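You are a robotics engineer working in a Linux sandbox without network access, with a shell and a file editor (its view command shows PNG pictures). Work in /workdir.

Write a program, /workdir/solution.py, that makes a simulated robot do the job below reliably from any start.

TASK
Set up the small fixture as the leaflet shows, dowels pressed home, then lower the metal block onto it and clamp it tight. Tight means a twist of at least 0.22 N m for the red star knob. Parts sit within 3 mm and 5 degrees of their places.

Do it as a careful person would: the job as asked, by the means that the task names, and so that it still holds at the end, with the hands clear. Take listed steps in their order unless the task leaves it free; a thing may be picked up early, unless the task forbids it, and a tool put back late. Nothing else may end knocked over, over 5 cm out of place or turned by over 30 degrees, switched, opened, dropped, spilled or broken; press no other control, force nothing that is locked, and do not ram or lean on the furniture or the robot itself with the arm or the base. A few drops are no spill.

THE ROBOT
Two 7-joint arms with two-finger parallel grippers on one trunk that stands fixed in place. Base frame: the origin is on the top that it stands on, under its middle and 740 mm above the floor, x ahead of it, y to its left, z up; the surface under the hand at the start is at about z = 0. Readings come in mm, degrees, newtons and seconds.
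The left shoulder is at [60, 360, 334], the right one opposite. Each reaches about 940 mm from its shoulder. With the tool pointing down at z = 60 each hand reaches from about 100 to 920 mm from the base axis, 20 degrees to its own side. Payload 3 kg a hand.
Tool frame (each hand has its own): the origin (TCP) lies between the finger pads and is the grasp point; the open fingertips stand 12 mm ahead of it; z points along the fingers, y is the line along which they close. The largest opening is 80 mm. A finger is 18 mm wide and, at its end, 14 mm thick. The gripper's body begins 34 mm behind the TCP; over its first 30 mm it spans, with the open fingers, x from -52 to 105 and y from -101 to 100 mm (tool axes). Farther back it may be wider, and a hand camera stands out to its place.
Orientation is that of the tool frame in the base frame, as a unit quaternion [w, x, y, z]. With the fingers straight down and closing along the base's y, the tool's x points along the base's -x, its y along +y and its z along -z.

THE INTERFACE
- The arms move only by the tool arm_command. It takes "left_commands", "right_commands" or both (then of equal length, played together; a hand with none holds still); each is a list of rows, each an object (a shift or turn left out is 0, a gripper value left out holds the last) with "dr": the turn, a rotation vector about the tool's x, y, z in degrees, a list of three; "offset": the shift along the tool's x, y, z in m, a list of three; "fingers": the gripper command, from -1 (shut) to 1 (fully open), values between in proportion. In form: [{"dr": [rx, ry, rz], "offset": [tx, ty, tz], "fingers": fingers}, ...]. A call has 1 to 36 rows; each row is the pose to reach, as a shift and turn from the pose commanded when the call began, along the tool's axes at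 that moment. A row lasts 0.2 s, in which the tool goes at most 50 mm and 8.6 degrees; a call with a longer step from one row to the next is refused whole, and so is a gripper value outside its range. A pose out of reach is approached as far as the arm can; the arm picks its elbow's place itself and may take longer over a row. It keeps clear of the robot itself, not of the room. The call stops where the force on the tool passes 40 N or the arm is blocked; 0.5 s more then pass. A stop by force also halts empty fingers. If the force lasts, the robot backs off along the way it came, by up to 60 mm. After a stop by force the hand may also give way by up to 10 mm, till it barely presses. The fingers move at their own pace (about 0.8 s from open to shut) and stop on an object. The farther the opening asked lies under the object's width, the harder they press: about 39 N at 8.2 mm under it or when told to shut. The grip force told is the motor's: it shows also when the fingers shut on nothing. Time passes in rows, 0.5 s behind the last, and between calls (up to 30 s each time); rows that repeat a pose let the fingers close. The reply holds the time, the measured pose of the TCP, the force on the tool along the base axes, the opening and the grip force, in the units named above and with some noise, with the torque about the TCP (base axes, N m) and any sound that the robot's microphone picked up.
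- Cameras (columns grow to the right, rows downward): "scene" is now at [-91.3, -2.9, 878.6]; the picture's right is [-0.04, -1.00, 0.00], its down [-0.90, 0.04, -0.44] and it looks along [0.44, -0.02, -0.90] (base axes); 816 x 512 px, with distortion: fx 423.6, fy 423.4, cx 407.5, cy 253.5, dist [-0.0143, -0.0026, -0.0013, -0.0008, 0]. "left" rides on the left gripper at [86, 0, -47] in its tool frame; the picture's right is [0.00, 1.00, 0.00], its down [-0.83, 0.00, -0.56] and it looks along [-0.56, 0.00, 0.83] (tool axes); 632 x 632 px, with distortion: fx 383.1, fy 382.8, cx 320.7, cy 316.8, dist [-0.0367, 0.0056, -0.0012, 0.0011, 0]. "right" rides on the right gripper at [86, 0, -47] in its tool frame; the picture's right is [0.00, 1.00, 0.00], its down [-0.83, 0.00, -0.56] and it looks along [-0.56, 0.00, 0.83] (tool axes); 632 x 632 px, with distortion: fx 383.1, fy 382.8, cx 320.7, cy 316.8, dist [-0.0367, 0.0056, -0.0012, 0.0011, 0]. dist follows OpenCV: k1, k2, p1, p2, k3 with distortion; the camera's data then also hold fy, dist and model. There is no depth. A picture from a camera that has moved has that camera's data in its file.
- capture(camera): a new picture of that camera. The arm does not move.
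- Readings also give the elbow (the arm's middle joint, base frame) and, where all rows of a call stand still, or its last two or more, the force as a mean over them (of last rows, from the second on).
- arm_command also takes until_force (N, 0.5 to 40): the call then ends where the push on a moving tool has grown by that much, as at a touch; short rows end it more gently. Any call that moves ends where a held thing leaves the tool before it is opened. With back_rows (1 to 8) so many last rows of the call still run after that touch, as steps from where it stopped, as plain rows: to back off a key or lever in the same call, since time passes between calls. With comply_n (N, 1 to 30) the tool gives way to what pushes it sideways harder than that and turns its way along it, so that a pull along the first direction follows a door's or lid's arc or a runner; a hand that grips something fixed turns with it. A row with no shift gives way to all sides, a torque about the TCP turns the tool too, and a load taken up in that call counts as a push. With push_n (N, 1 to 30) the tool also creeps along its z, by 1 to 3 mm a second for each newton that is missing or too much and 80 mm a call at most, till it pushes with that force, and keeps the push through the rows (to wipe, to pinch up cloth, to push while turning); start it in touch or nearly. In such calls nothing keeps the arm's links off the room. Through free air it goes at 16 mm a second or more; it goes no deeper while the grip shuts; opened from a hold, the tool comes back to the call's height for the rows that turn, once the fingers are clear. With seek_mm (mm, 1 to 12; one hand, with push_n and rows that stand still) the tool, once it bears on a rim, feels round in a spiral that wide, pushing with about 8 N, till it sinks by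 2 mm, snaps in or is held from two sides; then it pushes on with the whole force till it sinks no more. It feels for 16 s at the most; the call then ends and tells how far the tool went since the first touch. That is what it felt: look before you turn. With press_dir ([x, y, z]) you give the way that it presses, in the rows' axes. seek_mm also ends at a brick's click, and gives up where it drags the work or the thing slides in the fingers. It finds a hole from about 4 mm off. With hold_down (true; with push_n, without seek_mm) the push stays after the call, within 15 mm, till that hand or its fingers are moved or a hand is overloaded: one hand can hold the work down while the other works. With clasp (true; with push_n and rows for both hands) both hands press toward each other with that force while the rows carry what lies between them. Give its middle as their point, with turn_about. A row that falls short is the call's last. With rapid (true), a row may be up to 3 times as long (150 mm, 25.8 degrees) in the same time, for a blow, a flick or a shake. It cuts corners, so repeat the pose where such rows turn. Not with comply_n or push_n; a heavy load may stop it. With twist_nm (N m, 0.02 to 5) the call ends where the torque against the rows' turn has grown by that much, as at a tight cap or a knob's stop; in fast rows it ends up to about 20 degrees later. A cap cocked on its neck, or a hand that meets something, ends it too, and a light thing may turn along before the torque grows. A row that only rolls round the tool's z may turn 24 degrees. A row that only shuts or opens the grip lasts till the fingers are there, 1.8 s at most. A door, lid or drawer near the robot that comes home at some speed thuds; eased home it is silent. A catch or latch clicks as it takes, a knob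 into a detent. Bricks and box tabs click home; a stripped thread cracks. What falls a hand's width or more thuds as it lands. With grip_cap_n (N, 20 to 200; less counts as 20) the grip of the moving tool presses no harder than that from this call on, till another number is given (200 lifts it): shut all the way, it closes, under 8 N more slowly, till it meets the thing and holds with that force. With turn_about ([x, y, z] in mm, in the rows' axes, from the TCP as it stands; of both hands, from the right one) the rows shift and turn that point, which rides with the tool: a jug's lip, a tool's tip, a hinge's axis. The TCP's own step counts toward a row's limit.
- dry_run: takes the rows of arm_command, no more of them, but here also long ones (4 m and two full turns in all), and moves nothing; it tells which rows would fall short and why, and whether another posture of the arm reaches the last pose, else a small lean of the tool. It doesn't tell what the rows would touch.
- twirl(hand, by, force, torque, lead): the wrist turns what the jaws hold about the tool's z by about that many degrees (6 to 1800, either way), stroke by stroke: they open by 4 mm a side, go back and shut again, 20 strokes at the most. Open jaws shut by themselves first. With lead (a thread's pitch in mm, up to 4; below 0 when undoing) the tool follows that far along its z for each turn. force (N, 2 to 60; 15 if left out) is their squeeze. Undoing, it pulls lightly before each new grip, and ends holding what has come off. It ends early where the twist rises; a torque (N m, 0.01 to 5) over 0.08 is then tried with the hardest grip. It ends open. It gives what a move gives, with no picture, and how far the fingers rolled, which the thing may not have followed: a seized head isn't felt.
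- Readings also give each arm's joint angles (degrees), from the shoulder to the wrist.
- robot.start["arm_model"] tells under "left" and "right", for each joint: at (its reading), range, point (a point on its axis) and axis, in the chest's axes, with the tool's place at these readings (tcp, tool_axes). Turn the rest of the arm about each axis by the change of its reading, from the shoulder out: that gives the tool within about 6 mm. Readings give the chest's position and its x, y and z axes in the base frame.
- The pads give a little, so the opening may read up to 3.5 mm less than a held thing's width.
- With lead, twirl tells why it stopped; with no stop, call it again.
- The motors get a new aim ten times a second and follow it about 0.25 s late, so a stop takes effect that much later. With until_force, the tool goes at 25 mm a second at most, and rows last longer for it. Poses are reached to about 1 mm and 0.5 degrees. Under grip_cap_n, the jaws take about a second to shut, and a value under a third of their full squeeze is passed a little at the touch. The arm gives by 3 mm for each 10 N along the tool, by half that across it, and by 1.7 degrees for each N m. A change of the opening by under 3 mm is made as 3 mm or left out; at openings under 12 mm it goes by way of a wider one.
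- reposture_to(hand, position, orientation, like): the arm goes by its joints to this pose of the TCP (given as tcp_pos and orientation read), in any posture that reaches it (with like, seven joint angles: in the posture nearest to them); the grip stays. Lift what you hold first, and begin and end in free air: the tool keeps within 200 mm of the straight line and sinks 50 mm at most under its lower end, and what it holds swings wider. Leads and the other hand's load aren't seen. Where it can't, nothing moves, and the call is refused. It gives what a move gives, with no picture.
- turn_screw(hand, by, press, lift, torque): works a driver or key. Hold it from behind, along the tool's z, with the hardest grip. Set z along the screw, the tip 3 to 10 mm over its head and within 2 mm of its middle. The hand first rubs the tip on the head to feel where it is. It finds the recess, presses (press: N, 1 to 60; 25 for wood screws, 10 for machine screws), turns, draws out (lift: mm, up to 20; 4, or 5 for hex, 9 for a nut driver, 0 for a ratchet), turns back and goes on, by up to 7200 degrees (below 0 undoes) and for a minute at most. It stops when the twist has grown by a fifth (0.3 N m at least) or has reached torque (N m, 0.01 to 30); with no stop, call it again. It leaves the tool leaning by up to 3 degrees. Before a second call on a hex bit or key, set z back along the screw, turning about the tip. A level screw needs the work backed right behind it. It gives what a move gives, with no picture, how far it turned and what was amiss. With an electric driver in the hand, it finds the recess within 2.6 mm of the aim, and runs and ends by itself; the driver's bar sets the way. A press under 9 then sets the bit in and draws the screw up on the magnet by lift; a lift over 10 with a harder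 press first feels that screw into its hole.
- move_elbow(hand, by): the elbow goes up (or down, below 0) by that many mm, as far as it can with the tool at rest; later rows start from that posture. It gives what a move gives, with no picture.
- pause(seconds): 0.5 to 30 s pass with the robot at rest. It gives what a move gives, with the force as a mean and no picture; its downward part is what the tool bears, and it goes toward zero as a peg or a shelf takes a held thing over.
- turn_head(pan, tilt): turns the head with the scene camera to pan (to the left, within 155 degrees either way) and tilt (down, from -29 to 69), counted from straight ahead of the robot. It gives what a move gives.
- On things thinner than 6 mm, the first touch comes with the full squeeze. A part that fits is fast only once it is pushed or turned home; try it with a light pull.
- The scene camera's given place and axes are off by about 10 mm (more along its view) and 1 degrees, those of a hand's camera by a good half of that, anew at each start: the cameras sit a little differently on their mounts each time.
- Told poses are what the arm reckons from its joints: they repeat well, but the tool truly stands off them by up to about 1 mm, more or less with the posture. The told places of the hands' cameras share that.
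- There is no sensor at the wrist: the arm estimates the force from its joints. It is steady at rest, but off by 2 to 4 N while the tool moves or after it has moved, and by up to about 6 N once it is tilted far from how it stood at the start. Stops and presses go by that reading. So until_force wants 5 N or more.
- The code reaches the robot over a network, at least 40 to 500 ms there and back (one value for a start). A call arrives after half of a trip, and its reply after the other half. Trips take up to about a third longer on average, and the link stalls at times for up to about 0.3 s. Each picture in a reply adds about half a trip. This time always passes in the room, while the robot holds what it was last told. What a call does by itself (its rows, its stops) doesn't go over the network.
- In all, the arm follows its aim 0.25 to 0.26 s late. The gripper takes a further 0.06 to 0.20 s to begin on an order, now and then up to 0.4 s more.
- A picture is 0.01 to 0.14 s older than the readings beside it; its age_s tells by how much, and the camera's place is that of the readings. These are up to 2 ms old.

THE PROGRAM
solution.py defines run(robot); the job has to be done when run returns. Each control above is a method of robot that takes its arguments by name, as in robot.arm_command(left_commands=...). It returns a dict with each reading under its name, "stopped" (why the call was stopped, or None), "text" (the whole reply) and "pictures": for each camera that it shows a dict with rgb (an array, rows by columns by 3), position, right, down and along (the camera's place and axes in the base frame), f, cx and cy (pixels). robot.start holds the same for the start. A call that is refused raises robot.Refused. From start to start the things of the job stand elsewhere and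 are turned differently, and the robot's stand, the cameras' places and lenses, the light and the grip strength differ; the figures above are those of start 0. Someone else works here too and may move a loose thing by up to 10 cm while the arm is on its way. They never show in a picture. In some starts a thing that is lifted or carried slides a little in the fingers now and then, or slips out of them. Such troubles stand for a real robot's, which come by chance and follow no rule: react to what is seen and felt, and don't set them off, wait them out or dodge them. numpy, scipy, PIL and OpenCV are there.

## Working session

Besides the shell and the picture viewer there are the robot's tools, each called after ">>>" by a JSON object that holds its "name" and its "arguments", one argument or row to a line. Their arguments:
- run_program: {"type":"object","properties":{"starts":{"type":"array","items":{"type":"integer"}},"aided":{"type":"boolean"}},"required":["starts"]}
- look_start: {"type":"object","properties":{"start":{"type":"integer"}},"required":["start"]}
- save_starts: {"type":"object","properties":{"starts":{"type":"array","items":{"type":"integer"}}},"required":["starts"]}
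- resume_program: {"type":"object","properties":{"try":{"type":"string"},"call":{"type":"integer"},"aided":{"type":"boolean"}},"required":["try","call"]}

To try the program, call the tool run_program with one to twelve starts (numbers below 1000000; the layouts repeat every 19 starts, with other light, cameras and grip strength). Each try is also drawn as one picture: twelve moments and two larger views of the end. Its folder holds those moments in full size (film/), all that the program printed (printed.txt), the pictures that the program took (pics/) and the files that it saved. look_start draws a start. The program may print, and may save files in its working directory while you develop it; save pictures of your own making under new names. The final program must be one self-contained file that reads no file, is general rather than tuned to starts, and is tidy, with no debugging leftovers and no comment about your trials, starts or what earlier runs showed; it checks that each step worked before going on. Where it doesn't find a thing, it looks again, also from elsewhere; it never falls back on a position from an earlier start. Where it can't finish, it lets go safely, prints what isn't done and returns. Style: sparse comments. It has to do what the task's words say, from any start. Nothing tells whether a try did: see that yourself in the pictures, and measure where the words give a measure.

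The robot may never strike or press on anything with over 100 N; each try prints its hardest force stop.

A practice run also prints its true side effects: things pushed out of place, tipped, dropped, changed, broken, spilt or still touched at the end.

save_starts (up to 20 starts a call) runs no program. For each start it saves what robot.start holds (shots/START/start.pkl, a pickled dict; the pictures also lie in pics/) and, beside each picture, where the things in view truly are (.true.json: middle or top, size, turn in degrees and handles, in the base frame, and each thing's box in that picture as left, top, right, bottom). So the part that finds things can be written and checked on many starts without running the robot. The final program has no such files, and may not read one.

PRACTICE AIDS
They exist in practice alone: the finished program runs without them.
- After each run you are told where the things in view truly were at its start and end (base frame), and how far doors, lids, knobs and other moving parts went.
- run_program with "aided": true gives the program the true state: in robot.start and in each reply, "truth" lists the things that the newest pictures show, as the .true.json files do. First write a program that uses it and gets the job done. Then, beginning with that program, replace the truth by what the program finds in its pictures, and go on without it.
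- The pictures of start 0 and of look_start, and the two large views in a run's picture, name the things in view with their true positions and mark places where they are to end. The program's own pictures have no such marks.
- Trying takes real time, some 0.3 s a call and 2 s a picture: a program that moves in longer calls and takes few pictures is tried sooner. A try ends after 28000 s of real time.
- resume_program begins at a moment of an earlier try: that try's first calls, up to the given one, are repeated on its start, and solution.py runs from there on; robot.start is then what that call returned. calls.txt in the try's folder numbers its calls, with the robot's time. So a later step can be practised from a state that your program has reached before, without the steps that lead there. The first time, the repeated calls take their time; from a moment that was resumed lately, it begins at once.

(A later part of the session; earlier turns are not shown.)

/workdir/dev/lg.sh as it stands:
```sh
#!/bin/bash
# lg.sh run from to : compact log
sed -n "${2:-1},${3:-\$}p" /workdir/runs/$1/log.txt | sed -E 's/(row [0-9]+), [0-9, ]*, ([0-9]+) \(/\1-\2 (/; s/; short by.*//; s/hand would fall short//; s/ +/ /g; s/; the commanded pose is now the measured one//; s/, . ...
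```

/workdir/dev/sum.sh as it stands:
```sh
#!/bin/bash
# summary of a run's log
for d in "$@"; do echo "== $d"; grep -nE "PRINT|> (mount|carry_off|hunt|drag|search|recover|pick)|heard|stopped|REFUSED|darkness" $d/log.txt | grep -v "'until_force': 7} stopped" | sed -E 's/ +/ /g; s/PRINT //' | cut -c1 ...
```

>>> {"name": "run_program", "arguments": {
  "starts": [65,109,66,74,75,76,77,78,79,80,81,82],
  "aided": true
}}

```text
start 65: the program ran to its end; ended at 1067 s after 516 calls; force stops 0; side effects: none; picture: runs/040_start65/film.png
truly, at the start (base frame, mm): pallet plate middle [254.0, 324.0, 9.0], turned -164.0 degrees; metal block middle [237.0, -273.0, 29.0], turned 59.0 degrees; clamp strap middle [390.0, -306.0, 6.0], turned -46.0 degrees; thin dowel middle [389.0, 305.0, 6.0], turned -118.0 degrees; thick dowel middle [349.0, 117.0, 8.0], turned 151.0 degrees; red star knob middle [496.0, -272.0, 12.0], turned 96.0 degrees; leaflet middle [631.0, -35.0, 133.0], turned -90.0 degrees; dowel holder middle [415.0, 170.0, 8.0], turned -90.0 degrees
truly, at the end (base frame, mm): pallet plate middle [325.0, -50.0, 59.0], turned -90.0 degrees; metal block middle [237.0, -273.0, 29.0], turned 59.0 degrees; clamp strap middle [390.0, -306.0, 6.0], turned -46.0 degrees; thin dowel middle [624.0, 181.0, 8.0], turned -46.0 degrees; thick dowel middle [349.0, 117.0, 8.0], turned 151.0 degrees; red star knob middle [496.0, -272.0, 12.0], turned 96.0 degrees
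Trouble: the plate was not lifted
Trouble: the right arm was stopped on its way: stopped in row 7 (right hand): the held thing left the tool; the commanded pose is now the measured one
Trouble: the thin is not seen well
Trouble: the thin is not seen well
Trouble: the thin is not seen well
Trouble: the thin is not seen well
Trouble: the thin cannot be set right
Trouble: the thin is not seen well
Trouble: the thin is not seen well
Not done: pressing the thin dowel home, pressing the thick dowel home, lowering the block, laying the strap on, tightening the knob

start 109: the program ran to its end; ended at 2106 s after 807 calls; force stops 1, the hardest at 40 N; side effects: none; picture: runs/040_start109/film.png
truly, at the start (base frame, mm): pallet plate middle [173.0, 216.0, 9.0], turned 151.0 degrees; metal block middle [382.0, -243.0, 29.0], turned 126.0 degrees; clamp strap middle [198.0, -56.0, 6.0], turned 142.0 degrees; thin dowel middle [437.0, 64.0, 6.0], turned 162.0 degrees; thick dowel middle [238.0, 67.0, 8.0], turned -176.0 degrees; red star knob middle [189.0, -286.0, 12.0], turned 168.0 degrees; leaflet middle [581.0, -57.0, 133.0], turned -92.0 degrees
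truly, at the end (base frame, mm): pallet plate middle [325.0, -50.0, 59.0], turned -90.0 degrees; metal block middle [325.0, -50.0, 97.0], turned -90.0 degrees; clamp strap middle [380.0, -50.0, 132.0], turned -90.0 degrees; red star knob middle [387.0, -50.0, 150.0], turned -132.0 degrees
Trouble: the thick was not lifted
Trouble: the left arm was stopped on its way: stopped in row 7 (left hand): the held thing left the tool; the commanded pose is now the measured one
Trouble: the left arm was stopped on its way: stopped in row 7 (left hand): the held thing left the tool; the commanded pose is now the measured one
Trouble: the left arm was stopped on its way: stopped in row 26 (left hand): the held thing left the tool; the commanded pose is now the measured one
Done: the block is clamped.

start 66: the program ran to its end; ended at 1021 s after 432 calls; force stops 0; side effects: none; picture: runs/040_start66/film.png
truly, at the start (base frame, mm): pallet plate middle [124.0, 135.0, 9.0], turned -158.0 degrees; metal block middle [124.0, -136.0, 29.0], turned 171.0 degrees; clamp strap middle [445.0, -322.0, 6.0], turned -162.0 degrees; thin dowel middle [442.0, 173.0, 6.0], turned 157.0 degrees; thick dowel middle [287.0, 338.0, 8.0], turned 83.0 degrees; red star knob middle [264.0, -212.0, 12.0], turned 113.0 degrees; dowel holder middle [415.0, 270.0, 8.0], turned -90.0 degrees; leaflet middle [604.0, 91.0, 133.0], turned -86.0 degrees
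truly, at the end (base frame, mm): pallet plate middle [325.0, 50.0, 59.0], turned -90.0 degrees; metal block middle [325.0, 50.0, 97.0], turned -90.0 degrees; clamp strap middle [380.0, 49.0, 132.0], turned -90.0 degrees; red star knob middle [387.0, 50.0, 150.0], turned 84.0 degrees
Done: the block is clamped.

start 74: the program ran to its end; ended at 1189 s after 466 calls; force stops 0; side effects: none; picture: runs/040_start74/film.png
truly, at the start (base frame, mm): pallet plate middle [178.0, 44.0, 9.0], turned -101.0 degrees; metal block middle [207.0, -205.0, 29.0], turned 65.0 degrees; clamp strap middle [275.0, -396.0, 6.0], turned 41.0 degrees; thin dowel middle [495.0, 132.0, 6.0], turned 82.0 degrees; thick dowel middle [556.0, 199.0, 8.0], turned 32.0 degrees; red star knob middle [473.0, -155.0, 12.0], turned 91.0 degrees; leaflet middle [623.0, -94.0, 133.0], turned -92.0 degrees; dowel holder middle [415.0, 170.0, 8.0], turned -90.0 degrees
truly, at the end (base frame, mm): pallet plate middle [325.0, -50.0, 59.0], turned -90.0 degrees; metal block middle [326.0, -50.0, 97.0], turned -90.0 degrees; clamp strap middle [380.0, -50.0, 132.0], turned -90.0 degrees; red star knob middle [387.0, -50.0, 150.0], turned 9.0 degrees
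Done: the block is clamped.

start 75: the program ran to its end; ended at 1412 s after 638 calls; force stops 0; side effects: none; picture: runs/040_start75/film.png
truly, at the start (base frame, mm): pallet plate middle [254.0, 244.0, 9.0], turned 136.0 degrees; metal block middle [301.0, -301.0, 29.0], turned -138.0 degrees; clamp strap middle [337.0, -166.0, 6.0], turned -147.0 degrees; thin dowel middle [187.0, 65.0, 6.0], turned 0.0 degrees; thick dowel middle [377.0, 187.0, 8.0], turned 28.0 degrees; red star knob middle [257.0, -102.0, 12.0], turned -45.0 degrees; leaflet middle [580.0, 190.0, 133.0], turned -98.0 degrees; dowel holder middle [415.0, 270.0, 8.0], turned -90.0 degrees
truly, at the end (base frame, mm): pallet plate middle [325.0, 50.0, 59.0], turned -90.0 degrees; metal block middle [325.0, 50.0, 97.0], turned -90.0 degrees; clamp strap middle [380.0, 49.0, 132.0], turned -90.0 degrees; red star knob middle [387.0, 50.0, 150.0], turned 19.0 degrees
Trouble: the right arm was stopped on its way: stopped in row 9 (right hand): the held thing left the tool; the commanded pose is now the measured one
Trouble: the left arm was stopped on its way: stopped in row 4 (left hand): the held thing left the tool; the commanded pose is now the measured one
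Trouble: the left arm was stopped on its way: stopped in row 23 (left hand): the held thing left the tool; the commanded pose is now the measured one
Done: the block is clamped.

start 76: the program ran to its end; ended at 1130 s after 482 calls; force stops 0; side effects: none; picture: runs/040_start76/film.png
truly, at the start (base frame, mm): pallet plate middle [294.0, 360.0, 9.0], turned 144.0 degrees; metal block middle [273.0, -206.0, 29.0], turned -56.0 degrees; clamp strap middle [477.0, 22.0, 6.0], turned -171.0 degrees; thin dowel middle [211.0, 139.0, 6.0], turned 12.0 degrees; thick dowel middle [354.0, 168.0, 8.0], turned -37.0 degrees; red star knob middle [366.0, -382.0, 12.0], turned 69.0 degrees; leaflet middle [621.0, -71.0, 133.0], turned -88.0 degrees; dowel holder middle [415.0, 220.0, 8.0], turned -90.0 degrees
truly, at the end (base frame, mm): pallet plate middle [325.0, 0.0, 59.0], turned -90.0 degrees; metal block middle [325.0, 0.0, 97.0], turned -90.0 degrees; clamp strap middle [380.0, 0.0, 132.0], turned -90.0 degrees; red star knob middle [387.0, 0.0, 150.0], turned 88.0 degrees
Trouble: the thick is no longer where it was
Done: the block is clamped.

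start 77: the program ran to its end; ended at 992 s after 433 calls; force stops 1, the hardest at 51 N; side effects: none; picture: runs/040_start77/film.png
truly, at the start (base frame, mm): pallet plate middle [191.0, 181.0, 9.0], turned 170.0 degrees; metal block middle [256.0, -305.0, 29.0], turned 151.0 degrees; clamp strap middle [393.0, -452.0, 6.0], turned 107.0 degrees; thin dowel middle [354.0, 129.0, 6.0], turned 161.0 degrees; thick dowel middle [384.0, 77.0, 8.0], turned -137.0 degrees; red star knob middle [602.0, -300.0, 12.0], turned 88.0 degrees; leaflet middle [587.0, -14.0, 133.0], turned -93.0 degrees; dowel holder middle [415.0, 170.0, 8.0], turned -90.0 degrees
truly, at the end (base frame, mm): pallet plate middle [325.0, -50.0, 59.0], turned -90.0 degrees; metal block middle [325.0, -50.0, 97.0], turned -90.0 degrees; clamp strap middle [380.0, -50.0, 132.0], turned -90.0 degrees; red star knob middle [387.0, -50.0, 150.0], turned 128.0 degrees
Trouble: the thick is no longer where it was
Done: the block is clamped.

start 78: the program ran to its end; ended at 3199 s after 935 calls; force stops 0; side effects: none; picture: runs/040_start78/film.png
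truly, at the start (base frame, mm): pallet plate middle [245.0, 259.0, 9.0], turned 41.0 degrees; metal block middle [147.0, -57.0, 29.0], turned 180.0 degrees; clamp strap middle [179.0, -253.0, 6.0], turned 63.0 degrees; thin dowel middle [301.0, 420.0, 6.0], turned 106.0 degrees; thick dowel middle [168.0, 54.0, 8.0], turned -172.0 degrees; red star knob middle [405.0, -249.0, 12.0], turned 110.0 degrees; leaflet middle [623.0, -6.0, 133.0], turned -88.0 degrees; dowel holder middle [415.0, 270.0, 8.0], turned -90.0 degrees
truly, at the end (base frame, mm): pallet plate middle [258.0, 428.0, 15.0], turned 30.0 degrees; metal block middle [147.0, -57.0, 29.0], turned 180.0 degrees; clamp strap middle [179.0, -253.0, 6.0], turned 63.0 degrees; thin dowel middle [302.0, 420.0, 6.0], turned 94.0 degrees; thick dowel middle [168.0, 54.0, 8.0], turned -172.0 degrees; red star knob middle [405.0, -249.0, 12.0], turned 110.0 degrees
Trouble: the left arm was stopped on its way: stopped in row 16 (left hand): the held thing left the tool; the commanded pose is now the measured one
Trouble: the right arm was stopped on its way: stopped in row 4 (right hand): the held thing left the tool; the commanded pose is now the measured one
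Trouble: the plate is nowhere to be seen
Trouble: the plate is nowhere to be seen
Trouble: the plate is nowhere to be seen
Trouble: the plate is nowhere to be seen
Trouble: the plate is nowhere to be seen
Not done: laying the plate on its pins, pressing the thin dowel home, pressing the thick dowel home, lowering the block, laying the strap on, tightening the knob

start 79: the program ran to its end; ended at 1330 s after 620 calls; force stops 1, the hardest at 40 N; side effects: none; picture: runs/040_start79/film.png
truly, at the start (base frame, mm): pallet plate middle [293.0, 187.0, 9.0], turned 180.0 degrees; metal block middle [339.0, -334.0, 29.0], turned 104.0 degrees; clamp strap middle [231.0, -277.0, 6.0], turned 8.0 degrees; thin dowel middle [220.0, 1.0, 6.0], turned 38.0 degrees; thick dowel middle [315.0, 24.0, 8.0], turned 113.0 degrees; leaflet middle [587.0, -58.0, 133.0], turned -81.0 degrees; dowel holder middle [415.0, 70.0, 8.0], turned -90.0 degrees
truly, at the end (base frame, mm): pallet plate middle [325.0, -150.0, 59.0], turned -90.0 degrees; metal block middle [324.0, -150.0, 97.0], turned -90.0 degrees; clamp strap middle [380.0, -150.0, 132.0], turned -90.0 degrees; red star knob middle [387.0, -150.0, 150.0], turned 156.0 degrees
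Trouble: the thick was not lifted
Done: the block is clamped.

start 80: the program ran to its end; ended at 1075 s after 426 calls; force stops 0; side effects: none; picture: runs/040_start80/film.png
truly, at the start (base frame, mm): pallet plate middle [149.0, 163.0, 9.0], turned -87.0 degrees; metal block middle [267.0, -259.0, 29.0], turned -42.0 degrees; clamp strap middle [397.0, -311.0, 6.0], turned 20.0 degrees; thin dowel middle [262.0, 160.0, 6.0], turned 25.0 degrees; thick dowel middle [306.0, 195.0, 8.0], turned 6.0 degrees; red star knob middle [207.0, -114.0, 12.0], turned -63.0 degrees; leaflet middle [553.0, -60.0, 133.0], turned -87.0 degrees; dowel holder middle [365.0, 220.0, 8.0], turned -90.0 degrees
truly, at the end (base frame, mm): pallet plate middle [275.0, 0.0, 59.0], turned -90.0 degrees; metal block middle [275.0, 1.0, 97.0], turned -90.0 degrees; clamp strap middle [330.0, 0.0, 132.0], turned -90.0 degrees; red star knob middle [337.0, 0.0, 150.0], turned 56.0 degrees
Done: the block is clamped.

start 81: the program ran to its end; ended at 1437 s after 660 calls; force stops 0; side effects: none; picture: runs/040_start81/film.png
truly, at the start (base frame, mm): pallet plate middle [377.0, 263.0, 9.0], turned 164.0 degrees; metal block middle [168.0, -106.0, 29.0], turned 160.0 degrees; clamp strap middle [432.0, -319.0, 6.0], turned -139.0 degrees; thin dowel middle [231.0, 18.0, 6.0], turned -175.0 degrees; thick dowel middle [175.0, 56.0, 8.0], turned 23.0 degrees; red star knob middle [459.0, -512.0, 12.0], turned -117.0 degrees; leaflet middle [626.0, -42.0, 133.0], turned -88.0 degrees; dowel holder middle [415.0, 120.0, 8.0], turned -90.0 degrees
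truly, at the end (base frame, mm): pallet plate middle [325.0, -100.0, 59.0], turned -90.0 degrees; metal block middle [325.0, -100.0, 97.0], turned -90.0 degrees; clamp strap middle [379.0, -100.0, 132.0], turned -90.0 degrees; red star knob middle [387.0, -100.0, 150.0], turned 134.0 degrees
Trouble: the thick is no longer where it was
Trouble: the left arm was stopped on its way: stopped in row 6 (left hand): the held thing left the tool; the commanded pose is now the measured one
Trouble: the right arm was stopped on its way: stopped in row 27 (right hand): the held thing left the tool; the commanded pose is now the measured one
Trouble: the left arm was stopped on its way: stopped in row 7 (left hand): the held thing left the tool; the commanded pose is now the measured one
Trouble: the right arm was stopped on its way: stopped in row 18 (right hand): the held thing left the tool; the commanded pose is now the measured one
Done: the block is clamped.

start 82: the program ran to its end; ended at 1168 s after 507 calls; force stops 0; side effects: none; picture: runs/040_start82/film.png
truly, at the start (base frame, mm): pallet plate middle [76.0, 140.0, 9.0], turned -46.0 degrees; metal block middle [205.0, -197.0, 29.0], turned -11.0 degrees; clamp strap middle [343.0, -392.0, 6.0], turned -141.0 degrees; thin dowel middle [298.0, 193.0, 6.0], turned -25.0 degrees; thick dowel middle [210.0, -104.0, 8.0], turned 30.0 degrees; red star knob middle [375.0, -202.0, 12.0], turned -110.0 degrees; leaflet middle [549.0, -33.0, 133.0], turned -97.0 degrees; dowel holder middle [365.0, 220.0, 8.0], turned -90.0 degrees
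truly, at the end (base frame, mm): pallet plate middle [275.0, 0.0, 59.0], turned -90.0 degrees; metal block middle [275.0, 0.0, 97.0], turned -90.0 degrees; clamp strap middle [330.0, 0.0, 132.0], turned -90.0 degrees; red star knob middle [337.0, 0.0, 150.0], turned -126.0 degrees
Done: the block is clamped.
```

```bash
cd /workdir; W=170 dev/sum.sh runs/040_start65 runs/040_start78
```

```text
== runs/040_start65
35: > mount plate
46: > pick right plate <[253.5 323.7 9.1] y-73.5>
58: #69 t124 arm_co r [283.4 330.4 41.7] f [ 0. 0.2 -2. ] o 21.8 q [ 48 66 34 67 -21 64 62] stopped in row 6 (right hand): the held thing left the tool; the commanded pos
59: Trouble: the plate was not lifted
60: > recover plate
64: > mount plate
72: > hunt plate [253.5 323.7 9.1] list
80: best False <[253.9 323.1 9. ] y-71.4> [ -0. -0. 100.] q 0.96
94: > pick right plate <[254.4 324.4 9.1] y-71.5>
110: #114 t214 arm_co r [368.6 243.8 59.9] f [ 0. 0.1 -1.3] o 4.5 q [ 32 52 36 94 -38 47 54] stopped in row 7 (right hand): the held thing left the tool; the commanded po
111: Trouble: the right arm was stopped on its way: stopped in row 7 (right hand): the held thing left the tool; the commanded pose is now the measured one
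112: > recover plate
116: > mount plate
124: > hunt plate [298.8 287. 9. ] list
137: best False <[298.3 282.3 9. ] y-72.0> [ -0. -0. 100.] q 0.92
151: > pick right plate <[298.6 283.7 9.4] y-71.6>
190: measure [ 0.1 -0.4 0.6]
191: > mount thin
207: > search thin
223: Trouble: the thin is not seen well
224: > recover thin
228: > mount thin
236: > hunt thin [623.8 182. 8. ] list
242: best False <[624.5 179.4 7.3] y41.8> [-99.1 0.4 -13.5] q 0.53
243: best True <[624.9 179.2 9.1] y65.7> [-93.4 -4.5 35.4] q 0.47
279: Trouble: the thin is not seen well
280: > recover thin
284: > mount thin
292: > hunt thin [624. 182.1 8. ] list
298: best False <[625.7 178.7 6.8] y43.0> [-99.6 -0.1 -8.5] q 0.48
299: best True <[624.5 179.3 8.9] y66.3> [-94.3 -6.1 32.8] q 0.53
301: > hunt thin [ 192.3 -399.8 10. ] list
333: Trouble: the thin is not seen well
334: > recover thin
338: > mount thin
346: > hunt thin [623.9 182. 8. ] list
352: best False <[624.8 179.3 6. ] y-132.1> [-100. -0. 0.] q 0.53
353: best True <[630.3 177.2 9.5] y92.0> [-91.6 -1.1 40. ] q 0.51
383: Trouble: the thin is not seen well
384: > recover thin
388: > mount thin
396: > hunt thin [623.9 182. 8. ] list
402: best False <[624.5 179.3 7.4] y41.9> [-98.9 -3. -14.5] q 0.56
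403: best True <[618.9 175. 12.3] y107.3> [-74.6 -2.6 66.5] q 0.48
406: > carry_off thin takewhile
408: > carry_off thin ()
410: > carry_off thin _tee
412: > drag thin
414: Trouble: the thin cannot be set right
415: > recover thin
419: > mount thin
436: > hunt thin [624.5 179.3 7.4] list
442: best False <[633.4 178.3 6. ] y177.8> [-100. 0. -0.] q 0.48
443: best True <[610.1 181.6 16.3] y104.1> [-36.7 6.2 92.8] q 0.52
445: > hunt thin [322.4 -84.4 70. ] list
455: best False <[310.4 -96.4 6. ] y75.0> [-100. 0. 0.] q 0.30
456: best True <[317. -83.7 78.7] y-179.5> [-66. -0.8 75.2] q 0.32
484: Trouble: the thin is not seen well
485: > recover thin
489: > mount thin
497: > hunt thin [623.9 182.2 8. ] list
503: best False <[623.4 179.8 7.7] y41.9> [-99.1 -2.2 -13.5] q 0.57
504: best True <[625.8 178. 8.1] y60.4> [-97.3 -0.6 23.1] q 0.51
537: Trouble: the thin is not seen well
540: Not done: pressing the thin dowel home, pressing the thick dowel home, lowering the block, laying the strap on, tightening the knob
== runs/040_start78
34: > mount plate
45: > pick left plate <[245.2 259.1 9.1] y130.5>
60: #68 t128 arm_co l [301. 134.2 164.6] f [-0.5 2.7 -1.5] o 0.0 q [ 0 5 40 141 3 75 7] stopped in row 16 (left hand): the held thing left the tool; the commanded pose is
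61: Trouble: the left arm was stopped on its way: stopped in row 16 (left hand): the held thing left the tool; the commanded pose is now the measured one
62: > recover plate
66: > mount plate
73: > hunt plate [310.7 214.4 9. ] list
86: best False <[310. 211.2 9. ] y71.0> [ -0. -0. -100.] q 0.87
89: > carry_off plate takewhile
93: > carry_off plate ()
95: > carry_off plate _tee
96: > pick right plate <[310. 211.2 9. ] y71.0>
111: #112 t242 arm_co r [337.9 222.7 60.8] f [-0.5 -0.1 -0.1] o 0.0 q [ 33 46 34 103 -36 42 -70] stopped in row 4 (right hand): the held thing left the tool; the commande
112: Trouble: the right arm was stopped on its way: stopped in row 4 (right hand): the held thing left the tool; the commanded pose is now the measured one
113: > recover plate
117: > mount plate
125: > hunt plate [310. 211.2 9. ] list
138: best False <[330.6 208.4 9. ] y68.6> [ 0. -0. -100.] q 0.85
141: > carry_off plate takewhile
144: > pick right plate <[330.6 208.4 9. ] y68.6>
163: #159 t374 arm_co r [441.4 433.2 106.4] f [ 0. -4.4 -3.7] o 55.9 q [ 39 80 47 52 -36 26 -23] {'until_force': 8} stopped in row 17 (right hand): TOUCH
174: > hunt plate [440.4 439.9 80.1] list
182: best False <[440.3 440.6 79. ] y175.2> [ -0. -100. -0.] q 0.83
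185: > carry_off plate takewhile
186: > pick left plate <[440.3 440.6 79. ] y175.2>
204: #194 t454 arm_co l [303.6 453.7 28.9] f [-1. 1.9 -4.9] o 55.9 q [-40 22 15 148 -2 56 7] {'until_force': 8} stopped in row 10 (left hand): TOUCH
214: > hunt plate [271.2 436.3 28.1] list
223: best False <[258.6 412.5 28. ] y119.4> [100. 0. -0.] q 0.33
224: best True None False q 0.00
226: > hunt plate [223.4 378.1 10. ] list
235: best False <[221.4 386.4 79. ] y23.6> [ 0. 100. -0.] q 0.25
236: best True <[225.9 391.6 79. ] y-128.4> [ 0. -100. -0.] q 0.18
238: > hunt plate [476.2 410.2 10. ] list
247: best False None False q 0.00
248: best True None False q 0.00
250: > hunt plate [410.6 473.1 10. ] list
259: best False None False q 0.00
260: best True None False q 0.00
262: > hunt plate [388.7 84.3 9.8] list
274: best False <[355.5 117.6 16.9] y90.0> [ 20. -3.3 -97.9] q 0.38
275: best True <[431.3 92.3 78.3] y-31.8> [ 41.9 75.7 -50.2] q 0.33
277: > hunt plate [388.7 14.3 9.7] list
292: best False <[355.2 -18.4 15.5] y-90.5> [ 18.1 -2.1 -98.3] q 0.47
293: best True <[435. 38.9 84. ] y-110.9> [-33. 94.2 -6.2] q 0.35
295: > hunt plate [453.7 49.2 9.7] list
305: best False <[408.3 62.8 86.3] y-145.2> [ -0.1 -100. 0.9] q 0.34
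306: best True <[412.7 58.7 80.1] y134.1> [ -1.2 100. 0.1] q 0.36
308: > hunt plate [323.7 49.3 9.9] list
318: best False <[314.8 68.8 18.5] y-175.4> [ -1.7 10.1 -99.5] q 0.24
319: best True <[339. 36.2 70.3] y68.7> [-18.1 -76.2 -62.2] q 0.37
321: > search plate
329: > hunt plate [257.6 430.9 9. ] list
337: best False <[262.4 415. 28. ] y-60.1> [100. 0. -0.] q 0.35
338: best True <[255.5 411.1 28. ] y-60.2> [100. 0. -0.] q 0.35
340: Trouble: the plate is nowhere to be seen
341: > recover plate
345: > mount plate
353: > hunt plate [269.5 406.6 10. ] list
361: best False <[253.3 414.7 9. ] y104.7> [ 0. -0. -100.] q 0.28
362: best True None False q 0.00
364: > hunt plate [460.7 409.4 10. ] list
373: best False None False q 0.00
374: best True None False q 0.00
376: > hunt plate [ 311.6 -473.7 10. ] list
387: best False None False q 0.00
388: best True None False q 0.00
390: > hunt plate [388.7 84.3 9.8] list
399: best False <[353.8 118.5 11.5] y-90.0> [ -3. -2.2 -99.9] q 0.32
400: best True <[431.4 92.3 78.6] y-32.0> [ 42.2 75.7 -49.9] q 0.35
402: > hunt plate [388.7 14.3 9.7] list
418: best False <[354.2 -19.2 11.6] y89.4> [ 1.7 2.7 -99.9] q 0.33
419: best True <[382.5 -12.8 63.8] y-74.4> [ 75.5 49.9 -42.6] q 0.36
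421: > hunt plate [453.7 49.2 9.7] list
430: best False <[412.6 57.8 91.1] y83.9> [ -2.4 100. -0.8] q 0.34
431: best True <[412.7 58.9 80.1] y132.2> [ -1.3 100. 0. ] q 0.36
433: > hunt plate [323.7 49.3 9.9] list
443: best False <[313.4 66.5 13.2] y-1.0> [ -9.3 2.1 -99.5] q 0.39
444: best True <[338.8 35.5 70.4] y-109.9> [ 17.3 76.5 -62.1] q 0.38
446: > search plate
453: > hunt plate [257.5 431.3 9. ] list
461: best False <[211.7 402. 9. ] y120.6> [ 0. -0. -100.] q 0.30
462: best True <[255.5 411.4 28. ] y119.5> [-100. -0. -0.] q 0.27
464: Trouble: the plate is nowhere to be seen
465: > recover plate
469: > mount plate
477: > hunt plate [274.8 410.6 10. ] list
485: best False <[263.4 411.1 28. ] y118.9> [-100. -0. -0.] q 0.31
486: best True None False q 0.00
488: > hunt plate [469. 409.1 10. ] list
497: best False None False q 0.00
498: best True None False q 0.00
500: > hunt plate [ 262.4 -419.4 10. ] list
510: best False None False q 0.00
511: best True None False q 0.00
513: > hunt plate [388.7 84.3 9.8] list
523: best False <[355.9 118.1 14.1] y89.8> [ 8.9 -3.5 -99.5] q 0.33
524: best True <[431.6 93. 78.9] y-32.2> [ 41.5 76.4 -49.4] q 0.36
526: > hunt plate [388.7 14.3 9.7] list
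543: best False <[353.9 -18.8 11.6] y-90.6> [ 3.3 -0.9 -99.9] q 0.34
544: best True <[408.8 40.4 79.9] y175.8> [ -0.3 100. -2.9] q 0.35
546: > hunt plate [453.7 49.2 9.7] list
556: best False <[411.5 60. 80.4] y110.4> [ -0.6 100. -0.2] q 0.36
557: best True <[411.6 59.9 80.2] y87.3> [ -0.9 100. -0.7] q 0.36
559: > hunt plate [323.7 49.3 9.9] list
569: best False <[315. 66.2 11.6] y-0.2> [ -5.2 0.5 -99.9] q 0.40
570: best True <[294.9 59.6 43.7] y-0.0> [-78.8 0.1 -61.6] q 0.41
572: > search plate
581: > hunt plate [257.4 431.3 9. ] list
589: best False <[255.4 411.2 28. ] y119.6> [-100. -0. -0.] q 0.36
590: best True <[255.4 411.2 28. ] y119.6> [-100. -0. -0.] q 0.36
592: Trouble: the plate is nowhere to be seen
593: > recover plate
597: > mount plate
605: > hunt plate [264.5 408.8 10. ] list
613: best False <[259.6 409.5 28. ] y-61.5> [100. 0. -0.] q 0.26
614: best True None False q 0.00
616: > hunt plate [456.6 410.1 10. ] list
625: best False None False q 0.00
626: best True None False q 0.00
628: > hunt plate [ 314.2 -476.5 10. ] list
639: best False None False q 0.00
640: best True None False q 0.00
642: > hunt plate [388.7 84.3 9.8] list
651: best False <[356.2 117.7 17.5] y89.7> [ 27. -1.9 -96.3] q 0.47
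652: best True <[356.3 117.7 18.2] y89.7> [ 26.5 -2.8 -96.4] q 0.43
654: > hunt plate [388.7 14.3 9.7] list
670: best False <[355.4 -19.6 10.9] y-90.4> [ 1.1 -2. -100. ] q 0.33
671: best True <[383.3 -13.1 64.8] y-74.0> [ 74.7 51.5 -42. ] q 0.36
673: > hunt plate [453.7 49.2 9.7] list
683: best False <[402.4 67.8 80.7] y75.8> [ -0.2 100. -0.4] q 0.38
684: best True <[412.5 58.7 80.1] y130.3> [ -1.2 100. -0. ] q 0.38
686: > hunt plate [323.7 49.3 9.9] list
696: best False <[363.8 34.5 15.9] y-101.2> [ 20.8 -1.8 -97.8] q 0.26
697: best True <[339.1 35.2 70.3] y-109.6> [ 17. 76.4 -62.2] q 0.36
699: > search plate
707: > hunt plate [257.5 431.4 9. ] list
715: best False <[211.4 402. 9. ] y-60.6> [ 0. 0. -100.] q 0.29
716: best True <[255.3 411.2 28. ] y-60.5> [100. 0. -0.] q 0.34
718: Trouble: the plate is nowhere to be seen
719: > recover plate
723: > mount plate
731: > hunt plate [261.9 408.1 10. ] list
739: best False <[211.3 402. 9. ] y-59.9> [ 0. 0. -100.] q 0.35
740: best True None False q 0.00
742: > hunt plate [462.6 408.4 10. ] list
751: best False None False q 0.00
752: best True None False q 0.00
754: > hunt plate [ 310.7 -472.6 10. ] list
765: best False None False q 0.00
766: best True None False q 0.00
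768: > hunt plate [388.7 84.3 9.8] list
777: best False <[355.3 117.9 17.1] y-90.3> [-17.3 -4.4 -98.4] q 0.33
778: best True <[428.6 78.4 72.3] y69.7> [-20.2 -78.2 -59. ] q 0.20
780: > hunt plate [388.7 14.3 9.7] list
796: best False <[354.1 -18.9 11.6] y-90.5> [ 6.6 -0.5 -99.8] q 0.35
797: best True <[436.9 38.4 84. ] y-110.1> [-34. 93.9 -5.9] q 0.36
799: > hunt plate [453.7 49.2 9.7] list
809: best False <[411.7 59.9 81.5] y125.2> [ -0.8 100. -0. ] q 0.38
810: best True <[408.5 62.8 86. ] y97.3> [ -0.3 100. -0.1] q 0.38
812: > hunt plate [323.7 49.3 9.9] list
822: best False <[361. 22.6 21.6] y78.5> [-22.1 8.6 -97.1] q 0.21
823: best True <[294.7 61.2 43.5] y179.9> [ 78.4 0. -62. ] q 0.42
825: > search plate
833: > hunt plate [257.3 431.3 9. ] list
841: best False <[211.5 402.2 9. ] y-60.4> [ 0. 0. -100.] q 0.31
842: best True <[255.3 411.2 28. ] y-60.3> [100. 0. -0.] q 0.36
844: Trouble: the plate is nowhere to be seen
847: Not done: laying the plate on its pins, pressing the thin dowel home, pressing the thick dowel home, lowering the block, laying the strap on, tightening the knob
```

```bash
cd /workdir && W=200 dev/lg.sh 040_start78 140 226; cat dev/ov.py
```

```text
= <[330.6 208.4 9. ] y68.6>
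> carry_off plate takewhile
#141 t325 l [427. 593.3 398.9] f [ 0.3 2.2 -2.6] o 80.0 q [-29 -22 -3 132 -1 70 -42] 
#142 t327 l [429. 617.7 400.2] f [ 1.1 1. -2.6] o 80.0 q [-31 -19 -3 129 -1 70 -34] 
> pick right plate <[330.6 208.4 9. ] y68.6>
#145 t338 r [ 429.2 -618.4 399.7] f [-1.4 1.5 -1.2] o 71.5 q [-41 -20 5 129 2 70 -37] 
#147 t347 r [374.5 8.9 205.1] f [-0.6 -1.2 -4.4] o 71.5 q [ -7 17 48 124 21 67 46] 
#148 t351 r [356.2 197.7 66.4] f [-1.2 -1. -4.2] o 71.5 q [18 56 40 95 17 57 59] 
pic 024 right #149
fit plate [0.6 0.6 0.1] [-0. 0. -0.4] q 0.88 at [331.2 209. 9.1]
#150 t353 r [357.3 199.2 39.2] f [-1.6 -0.4 -3.8] o 71.5 q [19 60 38 92 16 57 57] {'until_force': 10} 
#151 t355 r [356.8 199.3 22.9] f [-0.2 -0.8 -3.9] o 71.5 q [20 61 38 92 15 56 57] {'until_force': 10} 
#152 t357 r [356.7 199.4 16.8] f [ 0.3 -1. -4.8] o 71.5 q [20 62 38 92 15 55 56] {'until_force': 10} 
pic 025 right #153
fit plate [ 0.4 -0.4 0.1] [-0. 0. 0.] q 0.89 at [331.5 208.6 9.2]
#154 t359 r [356.9 199.4 16.9] f [-0.6 -0.3 -4.3] o 55.9 q [20 62 38 92 15 55 56] 
#155 t361 r [356.3 199.2 41.9] f [-0.7 -1. -8.8] o 55.9 q [18 60 39 93 15 56 58] 
grip [11.6 0. 26.1] [-76.6 0. 64.3]
> put_down right <[440. 432. 106.3] y90.0>
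#157 t369 r [439.3 432.2 131.2] f [-1.1 -3. -5.6] o 55.9 q [ 38 77 48 56 -37 27 -22] 
pic 026 right #158 ([440.0, 440.0, 104.0], -12.0, 90)
> find_grip right View
= True
#159 t374 r [441.4 433.2 106.4] f [ 0. -4.4 -3.7] o 55.9 q [ 39 80 47 52 -36 26 -23] {'until_force': 8} stopped in row 17 (right hand): TOUCH
> let_go right
#160 t375 r [441.4 433.2 106.5] f [-0.7 -4.8 -1. ] o 66.0 q [ 39 80 47 52 -36 26 -23] 
#161 t378 r [441.9 432.9 151.5] f [-1.7 -3.3 -2.9] o 66.0 q [ 37 75 47 56 -36 27 -22] 
= True
> locate plate
#163 t386 r [ 489.6 -379. 347.3] f [-0.5 0.8 -1.2] o 66.0 q [-26 -22 22 138 9 64 -31] 
#164 t390 r [ 428.1 -618.1 400.4] f [-0.5 0.3 -1.1] o 66.0 q [-41 -20 5 129 2 70 -36] 
pic 027 scene #165 ([442.0, 441.0, 79.0], 90.0, 90)
= ['plate']
> hunt plate [440.4 439.9 80.1] list
#168 t397 l [413.2 430.2 306.2] f [0. 3.7 1.1] o 80.0 q [-24 -23 11 143 6 74 4] 
pic 028 left #169 ([442.0, 441.0, 79.0], 90.0, 90)
#172 t403 l [454.9 357.2 291.3] f [0.4 1.8 0.3] o 80.0 q [-34 -28 33 149 18 57 86] 
pic 029 left #173 ([442.0, 441.0, 79.0], 90.0, 90)
#176 t410 l [486.3 442.6 292.1] f [-1.9 1.5 -1.8] o 80.0 q [-16 -17 5 143 2 54 -63] 
#177 t414 l [504.7 494.3 291.2] f [-0.2 1.4 -3.5] o 80.0 q [ -8 -12 -9 138 -2 54 -155] 
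pic 030 left #178 ([442.0, 441.0, 79.0], 90.0, 90)
PRINT best False <[440.3 440.6 79. ] y175.2> [ -0. -100. -0.] q 0.83
= (<[440.3 440.6 79. ] y175.2>, 0.8265060240963855)
= <[440.3 440.6 79. ] y175.2>
> carry_off plate takewhile
> pick left plate <[440.3 440.6 79. ] y175.2>
#181 t427 l [504.7 494.3 291.2] f [-0.3 1.4 -3.5] o 72.0 q [ -8 -12 -9 138 -2 54 -155] 
#183 t432 l [440.4 448.4 156.2] f [0.1 2.1 0.2] o 72.0 q [ -12 6 -16 143 44 66 -151] 
pic 031 left #184 ([442.0, 441.0, 79.0], 90.0, 90)
fit plate [2. 1.6 0.8] [ 0. -0.4 -0.1] q 0.62 at [442.3 442.2 79.8]
#185 t434 l [442. 450.1 129.5] f [-0.8 2.4 -1.1] o 72.0 q [ -12 10 -16 142 47 64 -154] {'until_force': 10} 
#186 t436 l [442.3 450.4 112.1] f [-1.6 2.4 0.1] o 72.0 q [ -13 13 -15 142 49 63 -156] {'until_force': 10} 
#187 t438 l [443.1 450.9 107.2] f [-0.9 2.1 -0.6] o 72.0 q [ -13 14 -15 142 49 62 -157] {'until_force': 10} 
pic 032 left #188 ([442.0, 441.0, 79.0], 90.0, 90)
fit plate [-0.5 -0.7 -0. ] [ 0. 0.1 -0.1] q 0.75 at [441.8 441.5 79.8]
#189 t440 l [443. 451. 107.1] f [-0.6 2.2 -0.6] o 55.9 q [ -13 14 -15 142 49 62 -157] 
#190 t442 l [442.9 450.6 131.5] f [ 0.6 2.8 -1.2] o 55.9 q [ -13 10 -15 142 47 64 -154] 
grip [13. 0. 25.6] [ 71.1 0. -70.4]
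> put_down left <[303.7 453.7 17. ] y30.0>
#192 t449 l [303.5 453.5 41.5] f [-0.7 1.3 -4.2] o 55.9 q [-41 19 15 149 -1 57 7] 
pic 033 left #193 ([258.0, 427.0, 33.0], 30.0, 1)
> find_grip left View
= True
#194 t454 l [303.6 453.7 28.9] f [-1. 1.9 -4.9] o 55.9 q [-40 22 15 148 -2 56 7] {'until_force': 8} stopped in row 10 (left hand): TOUCH
> let_go left
#195 t456 l [303.6 453.7 28.8] f [-1.2 2.2 -1.6] o 66.0 q [-40 22 15 148 -2 56 7] 
#196 t458 l [304. 453.2 73.7] f [ 0.4 1.4 -2.8] o 66.0 q [-41 14 16 150 1 62 6] 
= True
> locate plate
#198 t463 l [427.3 618.4 400.3] f [-1.3 1.4 -0.3] o 66.0 q [-41 -20 5 129 2 70 -37] 
pic 034 scene #199 ([258.0, 428.0, 15.0], 30.0, 14)
= ['plate', 'thin']
> hunt plate [271.2 436.3 28.1] list
#201 t467 l [427.2 618.4 400.3] f [-1.2 1.4 -0.3] o 80.0 q [-41 -20 5 129 2 70 -37] 
#203 t471 l [297.8 446. 254.1] f [-0.2 2.8 -0.2] o 80.0 q [-37 -29 18 156 6 82 -7] 
pic 035 left #204 ([258.0, 428.0, 15.0], 30.0, 14)
#207 t476 l [275.8 465. 254.8] f [-0.6 2.7 -1.7] o 80.0 q [-52 -37 12 163 24 80 26] 
pic 036 left #208 ([258.0, 428.0, 15.0], 30.0, 14)
#211 t483 l [366.8 481.6 233.7] f [-0.3 2.4 -0.9] o 80.0 q [-23 -31 3 165 -4 46 -86] 
#212 t488 l [388.2 479.5 217.3] f [-1.7 1.8 0.4] o 80.0 q [ -1 -19 -19 154 -7 56 -174] 
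pic 037 left #213 ([258.0, 428.0, 15.0], 30.0, 14)
PRINT best False <[258.6 412.5 28. ] y119.4> [100. 0. -0.] q 0.33
PRINT best True None False q 0.00
= (<[258.6 412.5 28. ] y119.4>, 0.32653061224489793)
> hunt plate [223.4 378.1 10. ] list
import sys, pickle, glob
sys.path.insert(0, '/workdir/dev')
import numpy as np, cv2
G = {}
exec('\n'.join(open(f).read() for f in sorted(glob.glob('/workdir/src/[1-9]_*.py'))), G)
globals().update({k: v for k, v in G.items() if not k.startswith('__')})
np.set_printoptions(suppress=True, precision=2, linewidth=200)
def load(run, n):
    f, = glob.glob(f'/workdir/runs/{run}*/{n:03d}_*.pkl')
    d = pickle.load(open(f, 'rb'))
    if 'tool' in d: v = View(d['pic'], d['mount'], placed(d['tool'], PALM[:1] + finger_boxes(d['opening'])))
    else: v = View(d['pic']); v.pose = shifted(v.pose, d['shift'])
    return d, v
def draw(d, v, groups, centre=None, half=100, size=500, gamma=0.7):
    img = (255 * (d['pic']['rgb'] / 255.) ** gamma).astype(np.uint8)
    c = np.array(img.shape[1::-1]) / 2 if centre is None else v.project(centre)
    s = size / (2 * half)
    M = np.array([[s, 0, size / 2 - s * c[0]], [0, s, size / 2 - s * c[1]]])
    out = cv2.warpAffine(img, M, (size, size), flags=cv2.INTER_CUBIC)
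    for members, T, col in groups:
        e = visible_edges(v, members, T, [])
        for p in v.project(apply(T, e[:, :3])) @ M[:, :2].T + M[:, 2]:
            cv2.circle(out, tuple(np.round(p).astype(int)), 1, col, -1)
    return out
def save(ims, cols=3, name='/workdir/dev/a.png'):
    ims = ims + [np.zeros_like(ims[0])] * (-len(ims) % cols)
    cv2.imwrite(name, np.vstack([np.hstack(ims[i:i + cols]) for i in range(0, len(ims), cols)])[..., ::-1])
```

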